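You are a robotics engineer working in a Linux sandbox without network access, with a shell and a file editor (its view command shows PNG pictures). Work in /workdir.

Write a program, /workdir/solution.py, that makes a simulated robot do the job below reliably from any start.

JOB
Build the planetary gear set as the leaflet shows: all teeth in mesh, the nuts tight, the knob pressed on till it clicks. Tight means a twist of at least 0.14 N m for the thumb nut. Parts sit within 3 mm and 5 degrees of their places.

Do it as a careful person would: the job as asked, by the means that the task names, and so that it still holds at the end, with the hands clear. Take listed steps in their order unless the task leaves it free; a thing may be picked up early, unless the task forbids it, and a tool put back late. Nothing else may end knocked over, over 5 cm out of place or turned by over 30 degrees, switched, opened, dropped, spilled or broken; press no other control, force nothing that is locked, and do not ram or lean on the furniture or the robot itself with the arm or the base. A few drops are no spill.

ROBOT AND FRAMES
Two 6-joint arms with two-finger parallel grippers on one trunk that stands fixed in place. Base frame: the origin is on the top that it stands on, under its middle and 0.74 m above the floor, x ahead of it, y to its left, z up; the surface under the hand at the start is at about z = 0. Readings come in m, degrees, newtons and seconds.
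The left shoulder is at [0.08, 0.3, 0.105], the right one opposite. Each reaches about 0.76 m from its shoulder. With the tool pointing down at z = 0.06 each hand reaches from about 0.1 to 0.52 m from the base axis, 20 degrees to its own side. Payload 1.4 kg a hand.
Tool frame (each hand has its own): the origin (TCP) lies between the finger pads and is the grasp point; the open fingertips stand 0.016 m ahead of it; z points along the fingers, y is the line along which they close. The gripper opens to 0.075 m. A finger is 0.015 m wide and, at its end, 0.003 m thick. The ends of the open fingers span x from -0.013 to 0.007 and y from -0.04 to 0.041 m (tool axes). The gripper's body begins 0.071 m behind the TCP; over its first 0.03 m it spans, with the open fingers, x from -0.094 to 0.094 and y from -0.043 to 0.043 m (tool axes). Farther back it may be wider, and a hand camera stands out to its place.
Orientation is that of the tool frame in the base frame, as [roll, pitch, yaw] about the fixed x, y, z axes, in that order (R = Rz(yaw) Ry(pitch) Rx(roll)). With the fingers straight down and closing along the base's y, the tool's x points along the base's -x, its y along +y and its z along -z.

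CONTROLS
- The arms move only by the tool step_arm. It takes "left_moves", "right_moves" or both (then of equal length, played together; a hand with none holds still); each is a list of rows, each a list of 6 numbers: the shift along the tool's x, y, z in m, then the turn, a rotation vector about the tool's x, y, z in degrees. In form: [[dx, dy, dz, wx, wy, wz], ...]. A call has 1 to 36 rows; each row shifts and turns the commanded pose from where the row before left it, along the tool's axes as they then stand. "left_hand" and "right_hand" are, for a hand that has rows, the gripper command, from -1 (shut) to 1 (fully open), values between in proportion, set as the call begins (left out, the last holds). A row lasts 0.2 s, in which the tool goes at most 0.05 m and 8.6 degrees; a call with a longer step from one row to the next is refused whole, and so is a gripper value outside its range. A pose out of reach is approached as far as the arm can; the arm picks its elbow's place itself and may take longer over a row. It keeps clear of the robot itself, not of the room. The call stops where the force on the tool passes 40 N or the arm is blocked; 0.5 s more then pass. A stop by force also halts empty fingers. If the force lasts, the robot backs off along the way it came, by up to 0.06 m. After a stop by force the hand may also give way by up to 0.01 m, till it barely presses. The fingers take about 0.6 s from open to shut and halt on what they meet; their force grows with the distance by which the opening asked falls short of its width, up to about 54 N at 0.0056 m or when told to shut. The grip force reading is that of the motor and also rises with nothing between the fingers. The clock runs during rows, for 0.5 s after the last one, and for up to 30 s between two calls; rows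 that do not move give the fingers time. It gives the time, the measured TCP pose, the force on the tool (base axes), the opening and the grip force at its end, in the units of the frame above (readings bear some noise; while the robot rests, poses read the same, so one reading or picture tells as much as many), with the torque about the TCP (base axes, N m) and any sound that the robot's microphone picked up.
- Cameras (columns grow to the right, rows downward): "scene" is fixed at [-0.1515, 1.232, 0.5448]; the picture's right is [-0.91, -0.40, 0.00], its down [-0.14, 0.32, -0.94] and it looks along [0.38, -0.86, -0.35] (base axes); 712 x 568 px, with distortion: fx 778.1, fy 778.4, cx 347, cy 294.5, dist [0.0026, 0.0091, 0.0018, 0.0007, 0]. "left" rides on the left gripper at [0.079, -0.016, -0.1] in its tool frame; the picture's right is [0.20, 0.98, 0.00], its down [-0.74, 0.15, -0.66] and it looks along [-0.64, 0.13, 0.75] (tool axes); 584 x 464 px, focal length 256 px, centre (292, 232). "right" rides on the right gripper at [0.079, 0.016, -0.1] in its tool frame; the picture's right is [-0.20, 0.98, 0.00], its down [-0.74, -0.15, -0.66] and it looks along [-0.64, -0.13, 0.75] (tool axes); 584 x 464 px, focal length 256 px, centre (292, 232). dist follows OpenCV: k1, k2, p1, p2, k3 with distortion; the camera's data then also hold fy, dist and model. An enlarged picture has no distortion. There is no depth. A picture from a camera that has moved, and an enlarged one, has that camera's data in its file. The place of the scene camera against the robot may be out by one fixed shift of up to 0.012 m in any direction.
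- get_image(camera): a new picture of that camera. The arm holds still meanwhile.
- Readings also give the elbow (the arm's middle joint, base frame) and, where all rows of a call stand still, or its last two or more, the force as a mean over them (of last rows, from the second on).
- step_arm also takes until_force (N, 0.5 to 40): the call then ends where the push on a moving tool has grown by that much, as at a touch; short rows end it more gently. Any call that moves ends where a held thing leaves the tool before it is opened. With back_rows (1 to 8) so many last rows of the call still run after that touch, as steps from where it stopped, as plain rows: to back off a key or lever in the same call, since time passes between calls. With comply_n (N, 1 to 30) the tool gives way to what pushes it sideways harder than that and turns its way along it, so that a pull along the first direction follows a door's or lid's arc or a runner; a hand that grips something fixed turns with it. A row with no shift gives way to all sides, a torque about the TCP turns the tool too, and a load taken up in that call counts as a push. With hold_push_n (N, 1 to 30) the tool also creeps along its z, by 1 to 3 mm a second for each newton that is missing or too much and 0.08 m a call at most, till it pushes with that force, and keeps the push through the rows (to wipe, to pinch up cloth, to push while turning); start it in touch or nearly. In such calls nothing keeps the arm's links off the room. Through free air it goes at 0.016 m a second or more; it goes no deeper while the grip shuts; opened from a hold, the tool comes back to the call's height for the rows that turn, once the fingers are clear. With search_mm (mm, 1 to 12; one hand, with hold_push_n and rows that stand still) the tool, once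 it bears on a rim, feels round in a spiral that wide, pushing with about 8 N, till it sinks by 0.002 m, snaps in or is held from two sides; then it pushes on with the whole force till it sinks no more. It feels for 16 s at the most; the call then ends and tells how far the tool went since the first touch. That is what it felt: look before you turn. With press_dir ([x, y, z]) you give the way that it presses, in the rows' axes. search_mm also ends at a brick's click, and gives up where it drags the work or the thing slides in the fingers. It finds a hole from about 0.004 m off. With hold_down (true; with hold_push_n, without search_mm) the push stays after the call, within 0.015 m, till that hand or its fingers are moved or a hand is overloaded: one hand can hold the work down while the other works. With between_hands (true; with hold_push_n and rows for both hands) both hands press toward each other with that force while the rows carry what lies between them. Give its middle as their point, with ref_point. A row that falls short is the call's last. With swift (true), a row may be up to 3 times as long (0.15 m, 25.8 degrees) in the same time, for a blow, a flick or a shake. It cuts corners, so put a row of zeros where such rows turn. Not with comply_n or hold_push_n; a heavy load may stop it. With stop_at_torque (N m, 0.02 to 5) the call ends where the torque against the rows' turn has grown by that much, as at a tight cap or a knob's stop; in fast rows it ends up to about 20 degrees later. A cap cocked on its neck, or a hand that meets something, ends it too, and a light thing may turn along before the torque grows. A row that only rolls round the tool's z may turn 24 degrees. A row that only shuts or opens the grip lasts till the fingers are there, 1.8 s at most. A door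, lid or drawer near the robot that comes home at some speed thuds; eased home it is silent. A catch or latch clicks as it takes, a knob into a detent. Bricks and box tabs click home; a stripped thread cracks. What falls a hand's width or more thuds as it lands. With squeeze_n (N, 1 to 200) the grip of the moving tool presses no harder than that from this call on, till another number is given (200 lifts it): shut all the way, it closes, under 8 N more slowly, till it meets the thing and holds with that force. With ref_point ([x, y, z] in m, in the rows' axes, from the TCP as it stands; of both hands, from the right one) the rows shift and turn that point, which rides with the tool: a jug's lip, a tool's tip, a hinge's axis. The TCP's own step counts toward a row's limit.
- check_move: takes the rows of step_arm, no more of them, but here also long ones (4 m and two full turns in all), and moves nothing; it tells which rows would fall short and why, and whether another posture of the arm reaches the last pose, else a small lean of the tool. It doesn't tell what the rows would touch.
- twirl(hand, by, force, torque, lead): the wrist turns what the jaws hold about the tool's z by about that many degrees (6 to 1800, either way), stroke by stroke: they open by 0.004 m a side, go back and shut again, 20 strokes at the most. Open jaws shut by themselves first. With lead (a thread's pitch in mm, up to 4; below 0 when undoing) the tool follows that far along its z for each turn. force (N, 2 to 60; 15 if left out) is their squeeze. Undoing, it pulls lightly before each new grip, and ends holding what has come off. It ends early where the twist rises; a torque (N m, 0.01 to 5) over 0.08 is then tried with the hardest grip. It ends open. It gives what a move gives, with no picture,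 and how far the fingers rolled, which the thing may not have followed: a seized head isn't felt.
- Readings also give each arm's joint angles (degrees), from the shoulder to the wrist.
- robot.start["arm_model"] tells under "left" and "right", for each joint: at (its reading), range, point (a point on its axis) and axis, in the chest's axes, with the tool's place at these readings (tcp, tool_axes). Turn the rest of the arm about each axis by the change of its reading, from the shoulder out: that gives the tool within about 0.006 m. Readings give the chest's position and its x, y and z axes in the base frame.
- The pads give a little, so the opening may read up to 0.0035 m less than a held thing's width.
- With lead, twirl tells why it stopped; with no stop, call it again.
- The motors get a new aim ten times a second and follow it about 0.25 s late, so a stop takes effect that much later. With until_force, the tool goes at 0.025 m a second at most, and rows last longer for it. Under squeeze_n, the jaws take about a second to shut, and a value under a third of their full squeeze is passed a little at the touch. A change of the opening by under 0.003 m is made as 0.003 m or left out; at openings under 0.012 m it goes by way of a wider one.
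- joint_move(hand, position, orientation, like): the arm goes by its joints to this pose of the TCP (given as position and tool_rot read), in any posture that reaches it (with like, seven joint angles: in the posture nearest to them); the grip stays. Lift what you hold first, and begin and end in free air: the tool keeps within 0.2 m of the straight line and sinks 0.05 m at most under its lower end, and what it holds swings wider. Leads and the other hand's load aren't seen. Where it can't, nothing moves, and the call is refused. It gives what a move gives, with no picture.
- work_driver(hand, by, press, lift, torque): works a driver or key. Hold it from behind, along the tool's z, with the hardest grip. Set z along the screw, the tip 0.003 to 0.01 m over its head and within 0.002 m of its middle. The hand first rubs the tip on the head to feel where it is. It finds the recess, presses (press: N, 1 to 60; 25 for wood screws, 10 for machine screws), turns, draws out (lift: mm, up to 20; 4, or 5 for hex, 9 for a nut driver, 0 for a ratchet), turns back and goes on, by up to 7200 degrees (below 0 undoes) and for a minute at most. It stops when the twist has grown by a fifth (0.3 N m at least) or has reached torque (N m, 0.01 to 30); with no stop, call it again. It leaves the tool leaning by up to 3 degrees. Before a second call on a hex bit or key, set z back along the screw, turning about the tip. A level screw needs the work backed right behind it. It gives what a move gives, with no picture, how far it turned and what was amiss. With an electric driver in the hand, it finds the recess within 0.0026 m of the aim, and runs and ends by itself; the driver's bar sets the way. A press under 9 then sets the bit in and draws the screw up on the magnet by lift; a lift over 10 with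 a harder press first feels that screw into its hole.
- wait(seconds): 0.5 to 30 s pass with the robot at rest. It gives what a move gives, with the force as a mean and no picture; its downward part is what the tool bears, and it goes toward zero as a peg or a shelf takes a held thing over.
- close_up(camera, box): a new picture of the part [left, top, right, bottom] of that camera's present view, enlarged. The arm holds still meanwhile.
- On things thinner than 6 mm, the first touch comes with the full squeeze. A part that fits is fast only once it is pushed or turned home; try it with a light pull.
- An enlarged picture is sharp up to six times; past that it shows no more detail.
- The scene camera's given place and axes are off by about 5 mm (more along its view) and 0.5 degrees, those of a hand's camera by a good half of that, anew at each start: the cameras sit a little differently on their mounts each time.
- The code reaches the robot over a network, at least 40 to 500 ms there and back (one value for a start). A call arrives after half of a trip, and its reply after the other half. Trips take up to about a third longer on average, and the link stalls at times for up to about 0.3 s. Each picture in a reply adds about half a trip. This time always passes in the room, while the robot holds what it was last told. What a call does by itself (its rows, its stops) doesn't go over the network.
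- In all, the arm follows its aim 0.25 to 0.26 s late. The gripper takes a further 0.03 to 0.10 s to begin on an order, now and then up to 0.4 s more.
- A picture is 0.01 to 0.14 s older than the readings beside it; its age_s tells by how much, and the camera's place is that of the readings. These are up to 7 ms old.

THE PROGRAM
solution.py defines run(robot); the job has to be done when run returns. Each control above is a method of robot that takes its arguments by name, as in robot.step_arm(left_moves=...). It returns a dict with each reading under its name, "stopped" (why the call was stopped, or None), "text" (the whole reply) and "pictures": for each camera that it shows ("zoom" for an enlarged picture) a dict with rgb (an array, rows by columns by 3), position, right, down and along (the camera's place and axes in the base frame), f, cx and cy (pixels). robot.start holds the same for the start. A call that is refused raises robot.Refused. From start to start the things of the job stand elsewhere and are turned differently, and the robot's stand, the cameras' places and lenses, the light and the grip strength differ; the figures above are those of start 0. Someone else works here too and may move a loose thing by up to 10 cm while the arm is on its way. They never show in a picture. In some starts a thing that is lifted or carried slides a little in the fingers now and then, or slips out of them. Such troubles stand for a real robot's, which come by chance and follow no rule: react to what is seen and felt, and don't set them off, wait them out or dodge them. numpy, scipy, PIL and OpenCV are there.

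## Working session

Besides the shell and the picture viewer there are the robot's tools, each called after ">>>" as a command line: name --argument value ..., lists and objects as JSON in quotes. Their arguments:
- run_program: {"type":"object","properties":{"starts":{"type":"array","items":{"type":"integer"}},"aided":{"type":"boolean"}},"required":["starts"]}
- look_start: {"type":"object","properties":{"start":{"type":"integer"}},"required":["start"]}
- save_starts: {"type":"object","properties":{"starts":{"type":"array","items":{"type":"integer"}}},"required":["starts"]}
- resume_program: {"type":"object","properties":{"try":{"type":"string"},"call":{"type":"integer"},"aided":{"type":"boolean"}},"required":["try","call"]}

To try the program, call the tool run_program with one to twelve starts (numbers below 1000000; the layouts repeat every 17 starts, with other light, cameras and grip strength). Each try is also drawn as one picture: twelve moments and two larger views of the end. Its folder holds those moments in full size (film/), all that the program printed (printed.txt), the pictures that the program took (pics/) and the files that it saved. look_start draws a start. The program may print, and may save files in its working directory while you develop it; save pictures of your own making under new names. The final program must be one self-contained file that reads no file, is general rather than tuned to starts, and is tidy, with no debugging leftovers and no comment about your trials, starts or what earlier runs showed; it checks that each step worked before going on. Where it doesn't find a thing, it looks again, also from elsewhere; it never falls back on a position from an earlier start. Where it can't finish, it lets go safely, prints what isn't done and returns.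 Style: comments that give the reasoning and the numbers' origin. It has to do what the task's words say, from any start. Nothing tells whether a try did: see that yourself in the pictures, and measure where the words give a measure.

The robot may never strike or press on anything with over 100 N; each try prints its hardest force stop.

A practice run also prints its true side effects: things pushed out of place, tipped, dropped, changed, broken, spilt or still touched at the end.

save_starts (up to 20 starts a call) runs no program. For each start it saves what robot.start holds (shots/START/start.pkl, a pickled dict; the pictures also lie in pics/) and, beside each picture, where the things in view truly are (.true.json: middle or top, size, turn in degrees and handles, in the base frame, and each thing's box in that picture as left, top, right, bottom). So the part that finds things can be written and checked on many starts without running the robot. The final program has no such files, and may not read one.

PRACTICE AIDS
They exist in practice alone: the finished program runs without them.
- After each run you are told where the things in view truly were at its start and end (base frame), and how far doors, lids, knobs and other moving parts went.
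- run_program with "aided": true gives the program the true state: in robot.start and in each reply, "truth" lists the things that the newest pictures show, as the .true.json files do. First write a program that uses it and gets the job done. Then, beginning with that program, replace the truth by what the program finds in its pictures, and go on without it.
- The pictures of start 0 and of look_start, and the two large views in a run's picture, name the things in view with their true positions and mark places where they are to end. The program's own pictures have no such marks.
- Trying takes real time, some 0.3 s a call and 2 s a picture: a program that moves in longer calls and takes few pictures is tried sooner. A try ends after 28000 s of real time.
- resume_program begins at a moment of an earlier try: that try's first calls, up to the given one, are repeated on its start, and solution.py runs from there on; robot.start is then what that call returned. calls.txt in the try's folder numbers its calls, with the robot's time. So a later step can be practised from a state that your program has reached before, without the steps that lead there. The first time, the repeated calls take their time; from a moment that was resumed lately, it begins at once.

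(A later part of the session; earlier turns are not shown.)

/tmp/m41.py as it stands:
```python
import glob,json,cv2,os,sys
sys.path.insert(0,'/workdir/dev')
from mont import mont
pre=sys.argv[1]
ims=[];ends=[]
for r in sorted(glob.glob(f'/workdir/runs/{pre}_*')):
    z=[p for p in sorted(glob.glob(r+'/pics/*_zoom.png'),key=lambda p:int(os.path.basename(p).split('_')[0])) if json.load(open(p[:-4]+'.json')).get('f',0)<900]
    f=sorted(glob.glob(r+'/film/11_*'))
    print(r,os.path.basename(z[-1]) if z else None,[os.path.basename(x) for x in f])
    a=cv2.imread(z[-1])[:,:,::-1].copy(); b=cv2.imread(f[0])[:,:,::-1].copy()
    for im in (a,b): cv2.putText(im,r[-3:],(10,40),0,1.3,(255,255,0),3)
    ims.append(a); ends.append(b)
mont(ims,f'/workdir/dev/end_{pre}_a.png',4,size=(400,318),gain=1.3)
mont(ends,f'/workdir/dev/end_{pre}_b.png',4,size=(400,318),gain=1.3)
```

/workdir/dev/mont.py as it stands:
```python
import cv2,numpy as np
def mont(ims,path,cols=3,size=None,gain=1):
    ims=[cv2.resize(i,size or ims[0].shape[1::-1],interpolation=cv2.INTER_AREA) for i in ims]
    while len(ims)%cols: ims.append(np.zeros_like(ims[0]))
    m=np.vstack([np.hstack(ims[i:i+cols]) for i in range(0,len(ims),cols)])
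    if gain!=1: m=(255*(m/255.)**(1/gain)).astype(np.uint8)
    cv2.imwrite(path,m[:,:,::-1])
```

View /workdir/dev/end_041_a.png

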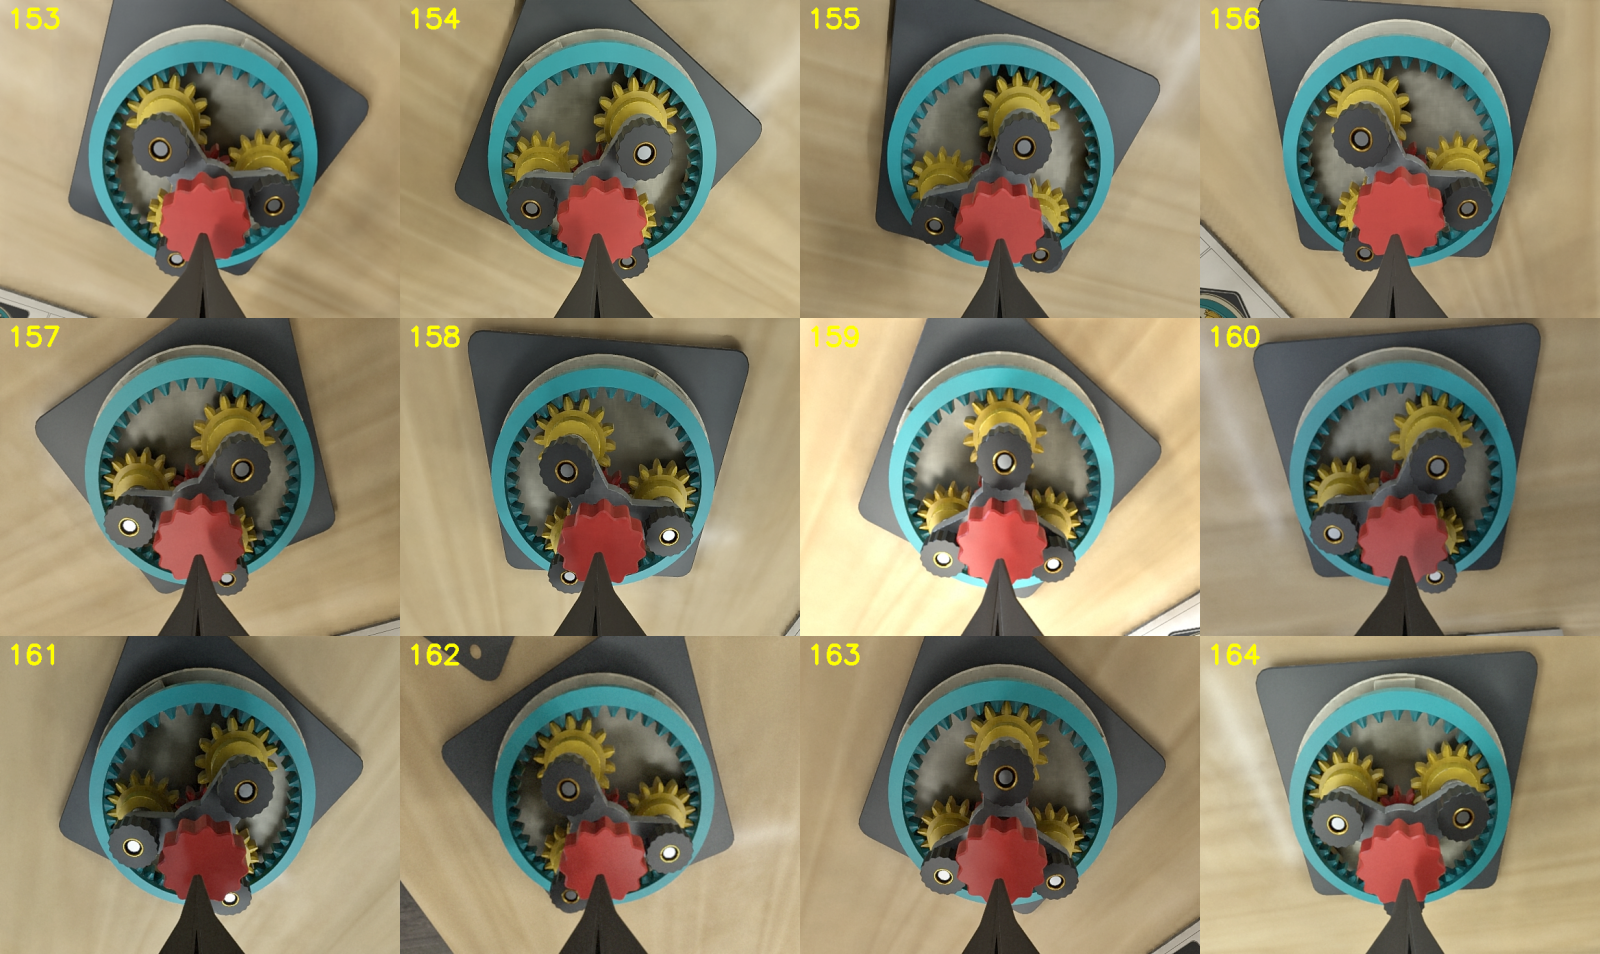

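View /workdir/dev/end_041_b.png

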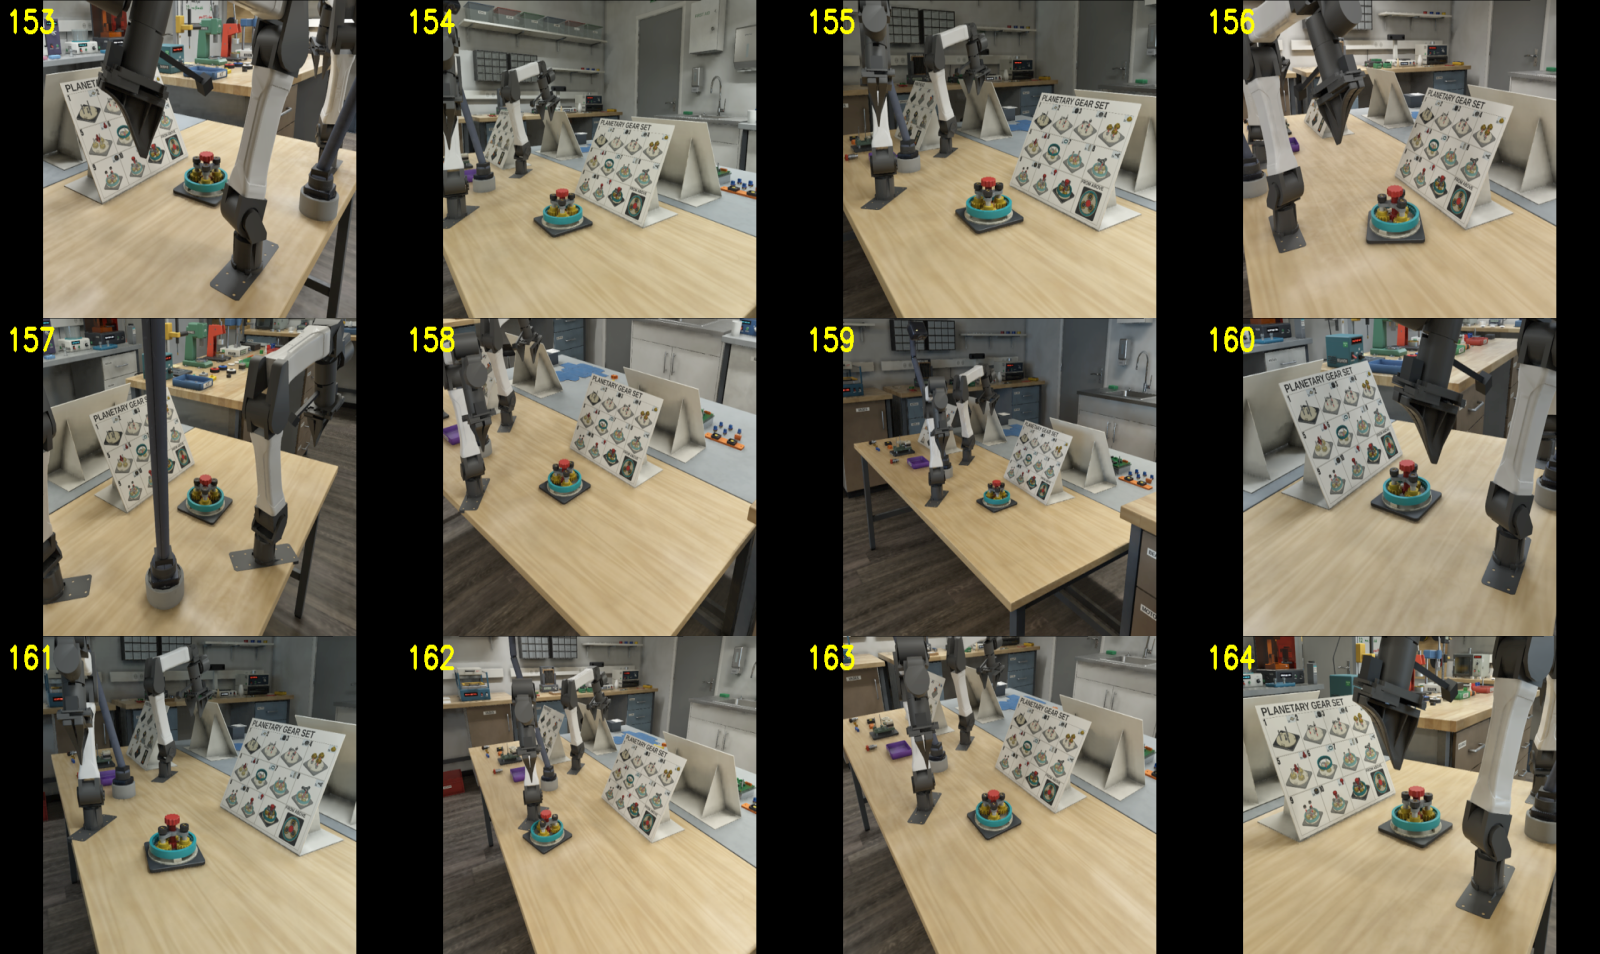

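>>> run_program --starts '[165,166,167,168,169]' --aided false

```text
start 165: the program ran to its end; ended at 1661 s after 972 calls; force stops 0; side effects: none; picture: runs/042_start165/film.png
truly, at the start (base frame, m): gear stand middle [0.431, -0.287, 0.038], turned -40.0 degrees; short spacer middle [0.373, -0.388, 0.004], turned -138.0 degrees; sealed bearing middle [0.254, -0.201, 0.004], turned -87.0 degrees; planet gear middle [0.227, -0.01, 0.011], turned -131.0 degrees; sun gear middle [0.394, -0.133, 0.019], turned -60.0 degrees; long spacer middle [0.505, -0.553, 0.013], turned -154.0 degrees; short spacer middle [0.463, -0.065, 0.004], turned 79.0 degrees; sealed bearing middle [0.035, -0.11, 0.004], turned 30.0 degrees; ring gear middle [0.744, -0.402, 0.009], turned -105.0 degrees; planet gear middle [0.278, -0.066, 0.011], turned 159.0 degrees; short spacer middle [0.17, -0.282, 0.004], turned 101.0 degrees; sealed bearing middle [0.185, 0.024, 0.004], turned -141.0 degrees; planet gear middle [0.102, 0.059, 0.011], turned 30.0 degrees; long spacer middle [0.406, -0.417, 0.013], turned 113.0 degrees; carrier plate middle [0.68, -0.574, 0.004], turned -129.0 degrees; thumb nut middle [0.515, -0.414, 0.007], turned -99.0 degrees
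truly, at the end (base frame, m): gear stand middle [0.43, -0.284, 0.038], turned -38.0 degrees; planet gear middle [0.395, -0.279, 0.033], turned 166.0 degrees; sun gear middle [0.43, -0.284, 0.041], turned -17.0 degrees; ring gear middle [0.431, -0.285, 0.031], turned -95.0 degrees; planet gear middle [0.452, -0.256, 0.033], turned 88.0 degrees; long spacer middle [0.453, -0.255, 0.042], turned -79.0 degrees; planet gear middle [0.444, -0.317, 0.033], turned -65.0 degrees; long spacer middle [0.395, -0.279, 0.042], turned 133.0 degrees; carrier plate middle [0.434, -0.293, 0.059], turned -158.0 degrees; thumb nut middle [0.395, -0.279, 0.071], turned 7.0 degrees; thumb nut middle [0.452, -0.256, 0.071], turned -138.0 degrees; thumb nut middle [0.444, -0.318, 0.071], turned -143.0 degrees; hand knob middle [0.43, -0.284, 0.073], turned 142.0 degrees
Trying again: the bearing has to be taken another way
The gear set is built: nuts tight, knob clicked on.

start 166: the program ran to its end; ended at 2129 s after 1186 calls; force stops 0; side effects: none; picture: runs/042_start166/film.png
truly, at the start (base frame, m): gear stand middle [0.447, -0.326, 0.038], turned -50.0 degrees; short spacer middle [0.379, -0.528, 0.004], turned 0.0 degrees; sealed bearing middle [0.542, -0.211, 0.004], turned 96.0 degrees; planet gear middle [0.462, -0.1, 0.011], turned 95.0 degrees; sun gear middle [0.185, -0.05, 0.019], turned -37.0 degrees; long spacer middle [0.494, -0.151, 0.013], turned 149.0 degrees; short spacer middle [0.25, -0.369, 0.004], turned -92.0 degrees; sealed bearing middle [0.354, -0.194, 0.004], turned -4.0 degrees; ring gear middle [0.807, -0.389, 0.009], turned 109.0 degrees; planet gear middle [0.273, -0.433, 0.011], turned -107.0 degrees; long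 spacer middle [0.498, -0.435, 0.013], turned -166.0 degrees; short spacer middle [0.532, -0.408, 0.004], turned 45.0 degrees; sealed bearing middle [0.432, 0.036, 0.004], turned 25.0 degrees; planet gear middle [0.219, -0.237, 0.011], turned 8.0 degrees; long spacer middle [0.595, -0.22, 0.013], turned -150.0 degrees; carrier plate middle [0.663, -0.581, 0.004], turned 176.0 degrees
truly, at the end (base frame, m): gear stand middle [0.447, -0.325, 0.038], turned -50.0 degrees; planet gear middle [0.453, -0.36, 0.033], turned 81.0 degrees; sun gear middle [0.447, -0.325, 0.041], turned -73.0 degrees; long spacer middle [0.475, -0.302, 0.042], turned 132.0 degrees; ring gear middle [0.447, -0.325, 0.031], turned 64.0 degrees; planet gear middle [0.413, -0.313, 0.033], turned -72.0 degrees; long spacer middle [0.413, -0.313, 0.042], turned -138.0 degrees; planet gear middle [0.475, -0.302, 0.033], turned 3.0 degrees; long spacer middle [0.453, -0.361, 0.042], turned 163.0 degrees; carrier plate middle [0.448, -0.334, 0.059], turned -171.0 degrees; thumb nut middle [0.474, -0.302, 0.071], turned -141.0 degrees; thumb nut middle [0.453, -0.361, 0.071], turned -19.0 degrees; thumb nut middle [0.413, -0.313, 0.071], turned 40.0 degrees; hand knob middle [0.447, -0.325, 0.073], turned -80.0 degrees; leaflet middle [-0.167, 0.575, 0.133], turned -45.0 degrees; leaflet middle [0.121, 0.864, 0.133], turned 135.0 degrees
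The gear set is built: nuts tight, knob clicked on.

start 167: the program ran to its end; ended at 1648 s after 994 calls; force stops 0; side effects: none; picture: runs/042_start167/film.png
truly, at the start (base frame, m): gear stand middle [0.293, 0.074, 0.038], turned -94.0 degrees; short spacer middle [0.354, 0.219, 0.004], turned -156.0 degrees; sealed bearing middle [0.319, 0.268, 0.004], turned 165.0 degrees; sun gear middle [0.46, 0.299, 0.019], turned 42.0 degrees; long spacer middle [0.165, 0.155, 0.013], turned -122.0 degrees; short spacer middle [0.228, -0.057, 0.004], turned 94.0 degrees; sealed bearing middle [0.204, 0.186, 0.004], turned -179.0 degrees; ring gear middle [0.519, -0.239, 0.009], turned -13.0 degrees; planet gear middle [0.173, 0.28, 0.011], turned 110.0 degrees; long spacer middle [0.477, -0.045, 0.013], turned 85.0 degrees; short spacer middle [0.431, 0.099, 0.004], turned 146.0 degrees; sealed bearing middle [0.414, 0.031, 0.004], turned -114.0 degrees; planet gear middle [0.44, 0.159, 0.011], turned 134.0 degrees; long spacer middle [0.411, -0.136, 0.013], turned -125.0 degrees; carrier plate middle [0.185, -0.223, 0.004], turned 112.0 degrees; thumb nut middle [0.414, -0.022, 0.007], turned -149.0 degrees
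truly, at the end (base frame, m): gear stand middle [0.295, 0.075, 0.038], turned -96.0 degrees; short spacer middle [0.331, 0.071, 0.018], turned 178.0 degrees; sealed bearing middle [0.28, 0.107, 0.025], turned -70.0 degrees; planet gear middle [0.28, 0.107, 0.033], turned -142.0 degrees; sun gear middle [0.295, 0.075, 0.041], turned 94.0 degrees; ring gear middle [0.295, 0.075, 0.031], turned 115.0 degrees; planet gear middle [0.331, 0.071, 0.033], turned 38.0 degrees; short spacer middle [0.274, 0.046, 0.018], turned -176.0 degrees; planet gear middle [0.274, 0.045, 0.033], turned 143.0 degrees; long spacer middle [0.274, 0.045, 0.042], turned -133.0 degrees; carrier plate middle [0.289, 0.068, 0.059], turned 144.0 degrees; thumb nut middle [0.28, 0.107, 0.071], turned -170.0 degrees; thumb nut middle [0.274, 0.045, 0.071], turned -1.0 degrees; thumb nut middle [0.331, 0.071, 0.071], turned 174.0 degrees; hand knob middle [0.295, 0.075, 0.073], turned 84.0 degrees
The gear set is built: nuts tight, knob clicked on.

start 168: the program ran to its end; ended at 1627 s after 843 calls; force stops 0; side effects: none; picture: runs/042_start168/film.png
truly, at the start (base frame, m): gear stand middle [0.345, -0.247, 0.038], turned 126.0 degrees; short spacer middle [0.291, -0.378, 0.004], turned 98.0 degrees; sealed bearing middle [0.191, -0.295, 0.004], turned 116.0 degrees; planet gear middle [0.035, -0.097, 0.011], turned 147.0 degrees; long spacer middle [0.399, -0.355, 0.013], turned 116.0 degrees; short spacer middle [0.354, 0.039, 0.004], turned 40.0 degrees; sealed bearing middle [0.163, -0.065, 0.004], turned 124.0 degrees; ring gear middle [0.649, -0.422, 0.009], turned 35.0 degrees; planet gear middle [0.407, -0.076, 0.011], turned 115.0 degrees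; long spacer middle [0.227, -0.389, 0.013], turned -120.0 degrees; sealed bearing middle [0.496, -0.22, 0.004], turned 106.0 degrees; planet gear middle [0.229, 0.004, 0.011], turned 100.0 degrees; long spacer middle [0.58, -0.293, 0.013], turned 38.0 degrees; carrier plate middle [0.492, -0.489, 0.004], turned 71.0 degrees; thumb nut middle [0.476, -0.131, 0.007], turned -168.0 degrees; thumb nut middle [0.342, -0.463, 0.007], turned 179.0 degrees
truly, at the end (base frame, m): gear stand middle [0.345, -0.248, 0.038], turned 126.0 degrees; planet gear middle [0.316, -0.268, 0.033], turned 128.0 degrees; sun gear middle [0.344, -0.248, 0.041], turned 105.0 degrees; long spacer middle [0.378, -0.262, 0.042], turned 137.0 degrees; ring gear middle [0.345, -0.247, 0.031], turned 107.0 degrees; planet gear middle [0.341, -0.212, 0.033], turned 127.0 degrees; long spacer middle [0.316, -0.269, 0.042], turned -85.0 degrees; planet gear middle [0.378, -0.262, 0.033], turned 50.0 degrees; long spacer middle [0.341, -0.212, 0.042], turned 42.0 degrees; carrier plate middle [0.337, -0.252, 0.059], turned 126.0 degrees; thumb nut middle [0.341, -0.212, 0.071], turned -105.0 degrees; thumb nut middle [0.316, -0.269, 0.071], turned -149.0 degrees; thumb nut middle [0.378, -0.262, 0.071], turned -153.0 degrees; hand knob middle [0.344, -0.248, 0.073], turned 36.0 degrees
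The gear set is built: nuts tight, knob clicked on.

start 169: the program ran to its end; ended at 1546 s after 961 calls; force stops 0; side effects: none; picture: runs/042_start169/film.png
truly, at the start (base frame, m): gear stand middle [0.301, 0.058, 0.038], turned -92.0 degrees; short spacer middle [0.395, 0.181, 0.004], turned -153.0 degrees; sealed bearing middle [0.334, -0.063, 0.004], turned 50.0 degrees; planet gear middle [0.253, 0.365, 0.011], turned 57.0 degrees; sun gear middle [0.475, 0.407, 0.019], turned 38.0 degrees; long spacer middle [0.167, 0.166, 0.013], turned 92.0 degrees; short spacer middle [0.472, -0.056, 0.004], turned -159.0 degrees; sealed bearing middle [0.307, 0.18, 0.004], turned 63.0 degrees; ring gear middle [0.52, -0.254, 0.009], turned 27.0 degrees; long spacer middle [0.439, -0.014, 0.013], turned -154.0 degrees; short spacer middle [0.148, 0.214, 0.004], turned 166.0 degrees; sealed bearing middle [0.232, 0.452, 0.004], turned 173.0 degrees; planet gear middle [0.361, 0.404, 0.011], turned -79.0 degrees; long spacer middle [0.345, 0.251, 0.013], turned 161.0 degrees; carrier plate middle [0.278, -0.227, 0.004], turned -101.0 degrees; thumb nut middle [0.17, -0.18, 0.007], turned -169.0 degrees
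truly, at the end (base frame, m): gear stand middle [0.3, 0.058, 0.038], turned -92.0 degrees; short spacer middle [0.283, 0.09, 0.018], turned -126.0 degrees; planet gear middle [0.283, 0.089, 0.033], turned 11.0 degrees; sun gear middle [0.3, 0.058, 0.041], turned -74.0 degrees; ring gear middle [0.3, 0.057, 0.031], turned -177.0 degrees; planet gear middle [0.336, 0.057, 0.033], turned 139.0 degrees; long spacer middle [0.281, 0.027, 0.042], turned -172.0 degrees; planet gear middle [0.282, 0.027, 0.033], turned -142.0 degrees; long spacer middle [0.283, 0.089, 0.042], turned 130.0 degrees; carrier plate middle [0.309, 0.058, 0.059], turned -91.0 degrees; thumb nut middle [0.336, 0.057, 0.071], turned -112.0 degrees; thumb nut middle [0.281, 0.027, 0.071], turned -141.0 degrees; thumb nut middle [0.283, 0.09, 0.071], turned 38.0 degrees; hand knob middle [0.3, 0.058, 0.073], turned -16.0 degrees; purple tray middle [0.19, 0.825, 0.014], turned -93.0 degrees
Trying again: the ring gear has to be taken another way
Trying again: the ring gear has to be taken another way
Trying again: the knob slipped out
The gear set is built: nuts tight, knob clicked on.
```

```bash
cd /workdir/dev; python /tmp/m41.py 042; python - <<'E'
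import cv2,numpy as np
a=cv2.imread('end_042_a.png');b=cv2.imread('end_042_b.png')
def tiles(m): return [m[r*318:(r+1)*318,c*400:(c+1)*400] for r in range(2) for c in range(4)][:5]
cv2.imwrite('end_042.png',np.vstack([np.hstack(tiles(a)),np.hstack(tiles(b))]))
E
cd /workdir; for r in runs/041_* runs/042_*; do echo "$r: $(cmp -s $r/solution.py solution.py && echo samefile) | $(tr '\n' '|' < $r/printed.txt | cut -c1-420)"; done; grep -nE "open\(|pickle|imwrite|truth|\.save|import " solution.py
```

```text
/workdir/runs/042_start165 1010_zoom.png ['11_1661s.png']
/workdir/runs/042_start166 1226_zoom.png ['11_2129s.png']
/workdir/runs/042_start167 1032_zoom.png ['11_1648s.png']
/workdir/runs/042_start168 886_zoom.png ['11_1627s.png']
/workdir/runs/042_start169 997_zoom.png ['11_1546s.png']
runs/041_start153: samefile | Trying again: the bearing is not as it was seen|The gear set is built: nuts tight, knob clicked on.|
runs/041_start154: samefile | Trying again: the fingers do not get down round the planet gear|Trying again: the fingers do not get down round the planet gear|The gear set is built: nuts tight, knob clicked on.|
runs/041_start155: samefile | The gear set is built: nuts tight, knob clicked on.|
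runs/041_start156: samefile | Trying again: the planet gear is not as it was seen|Trying again: the ring gear slipped out|Trying again: the stand is not where it was|Trying again: the carrier slipped out|The gear set is built: nuts tight, knob clicked on.|
runs/041_start157: samefile | Trying again: the planet gear slipped out|Trying again: the ring gear slipped out|The gear set is built: nuts tight, knob clicked on.|
runs/041_start158: samefile | The gear set is built: nuts tight, knob clicked on.|
runs/041_start159: samefile | Trying again: the planet gear has to be taken another way|The gear set is built: nuts tight, knob clicked on.|
runs/041_start160: samefile | Trying again: the bearing is not as it was seen|The gear set is built: nuts tight, knob clicked on.|
runs/041_start161: samefile | Trying again: the fingers do not get down round the sun gear|The gear set is built: nuts tight, knob clicked on.|
runs/041_start162: samefile | Trying again: the planet gear is not as it was seen|The gear set is built: nuts tight, knob clicked on.|
runs/041_start163: samefile | The gear set is built: nuts tight, knob clicked on.|
runs/041_start164: samefile | Trying again: the short spacer is not as it was seen|The gear set is built: nuts tight, knob clicked on.|
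runs/042_start165: samefile | Trying again: the bearing has to be taken another way|The gear set is built: nuts tight, knob clicked on.|
runs/042_start166: samefile | The gear set is built: nuts tight, knob clicked on.|
runs/042_start167: samefile | The gear set is built: nuts tight, knob clicked on.|
runs/042_start168: samefile | The gear set is built: nuts tight, knob clicked on.|
runs/042_start169: samefile | Trying again: the ring gear has to be taken another way|Trying again: the ring gear has to be taken another way|Trying again: the knob slipped out|The gear set is built: nuts tight, knob clicked on.|
12:import contextlib
13:import itertools
15:import cv2
16:import numpy as np
17:from scipy.optimize import least_squares
18:from scipy.spatial import ConvexHull
19:from scipy.spatial.transform import Rotation
```

View /workdir/dev/end_042.png

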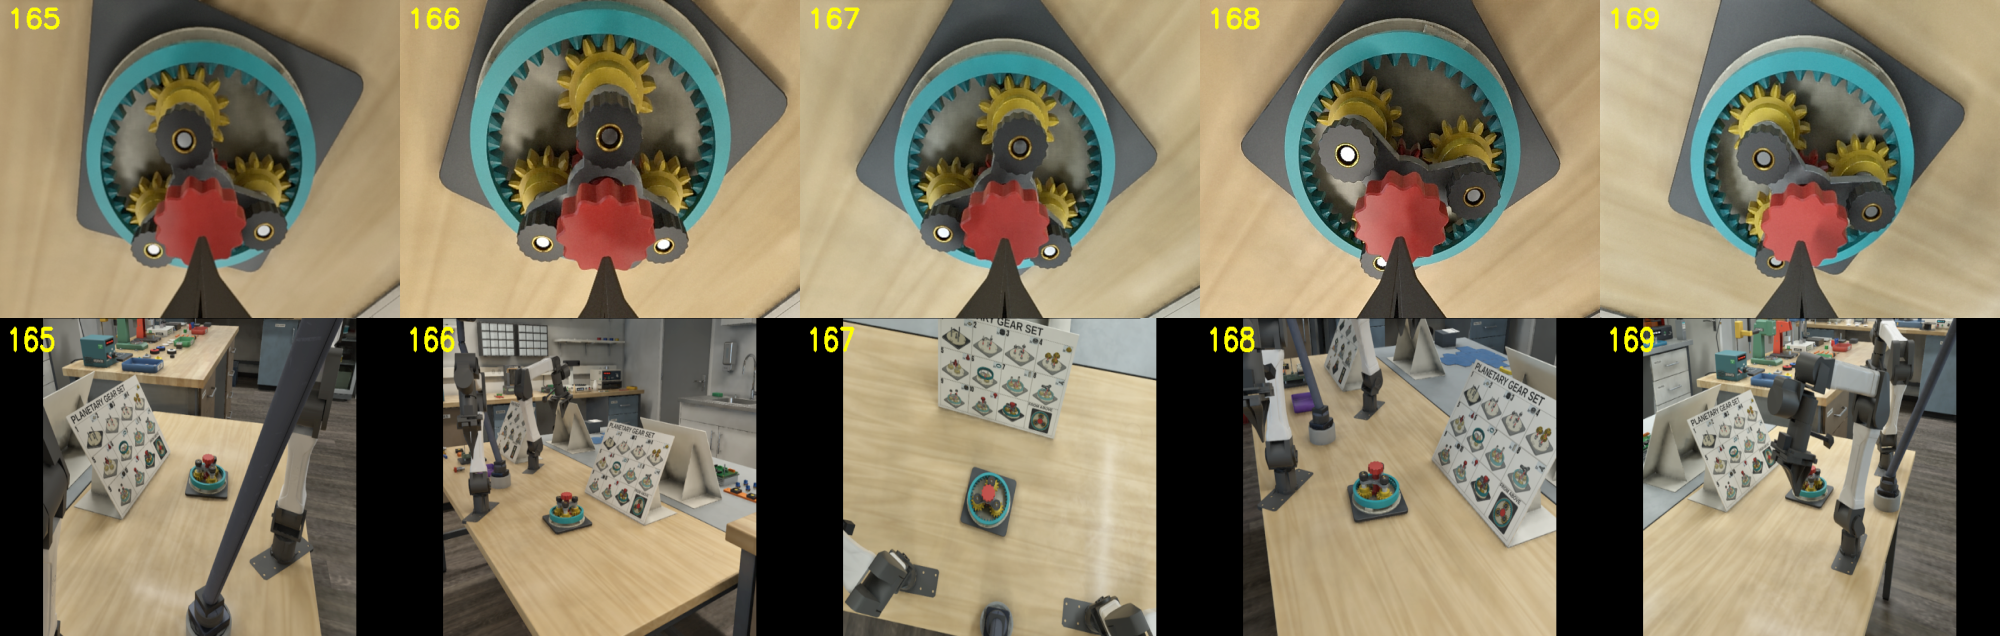

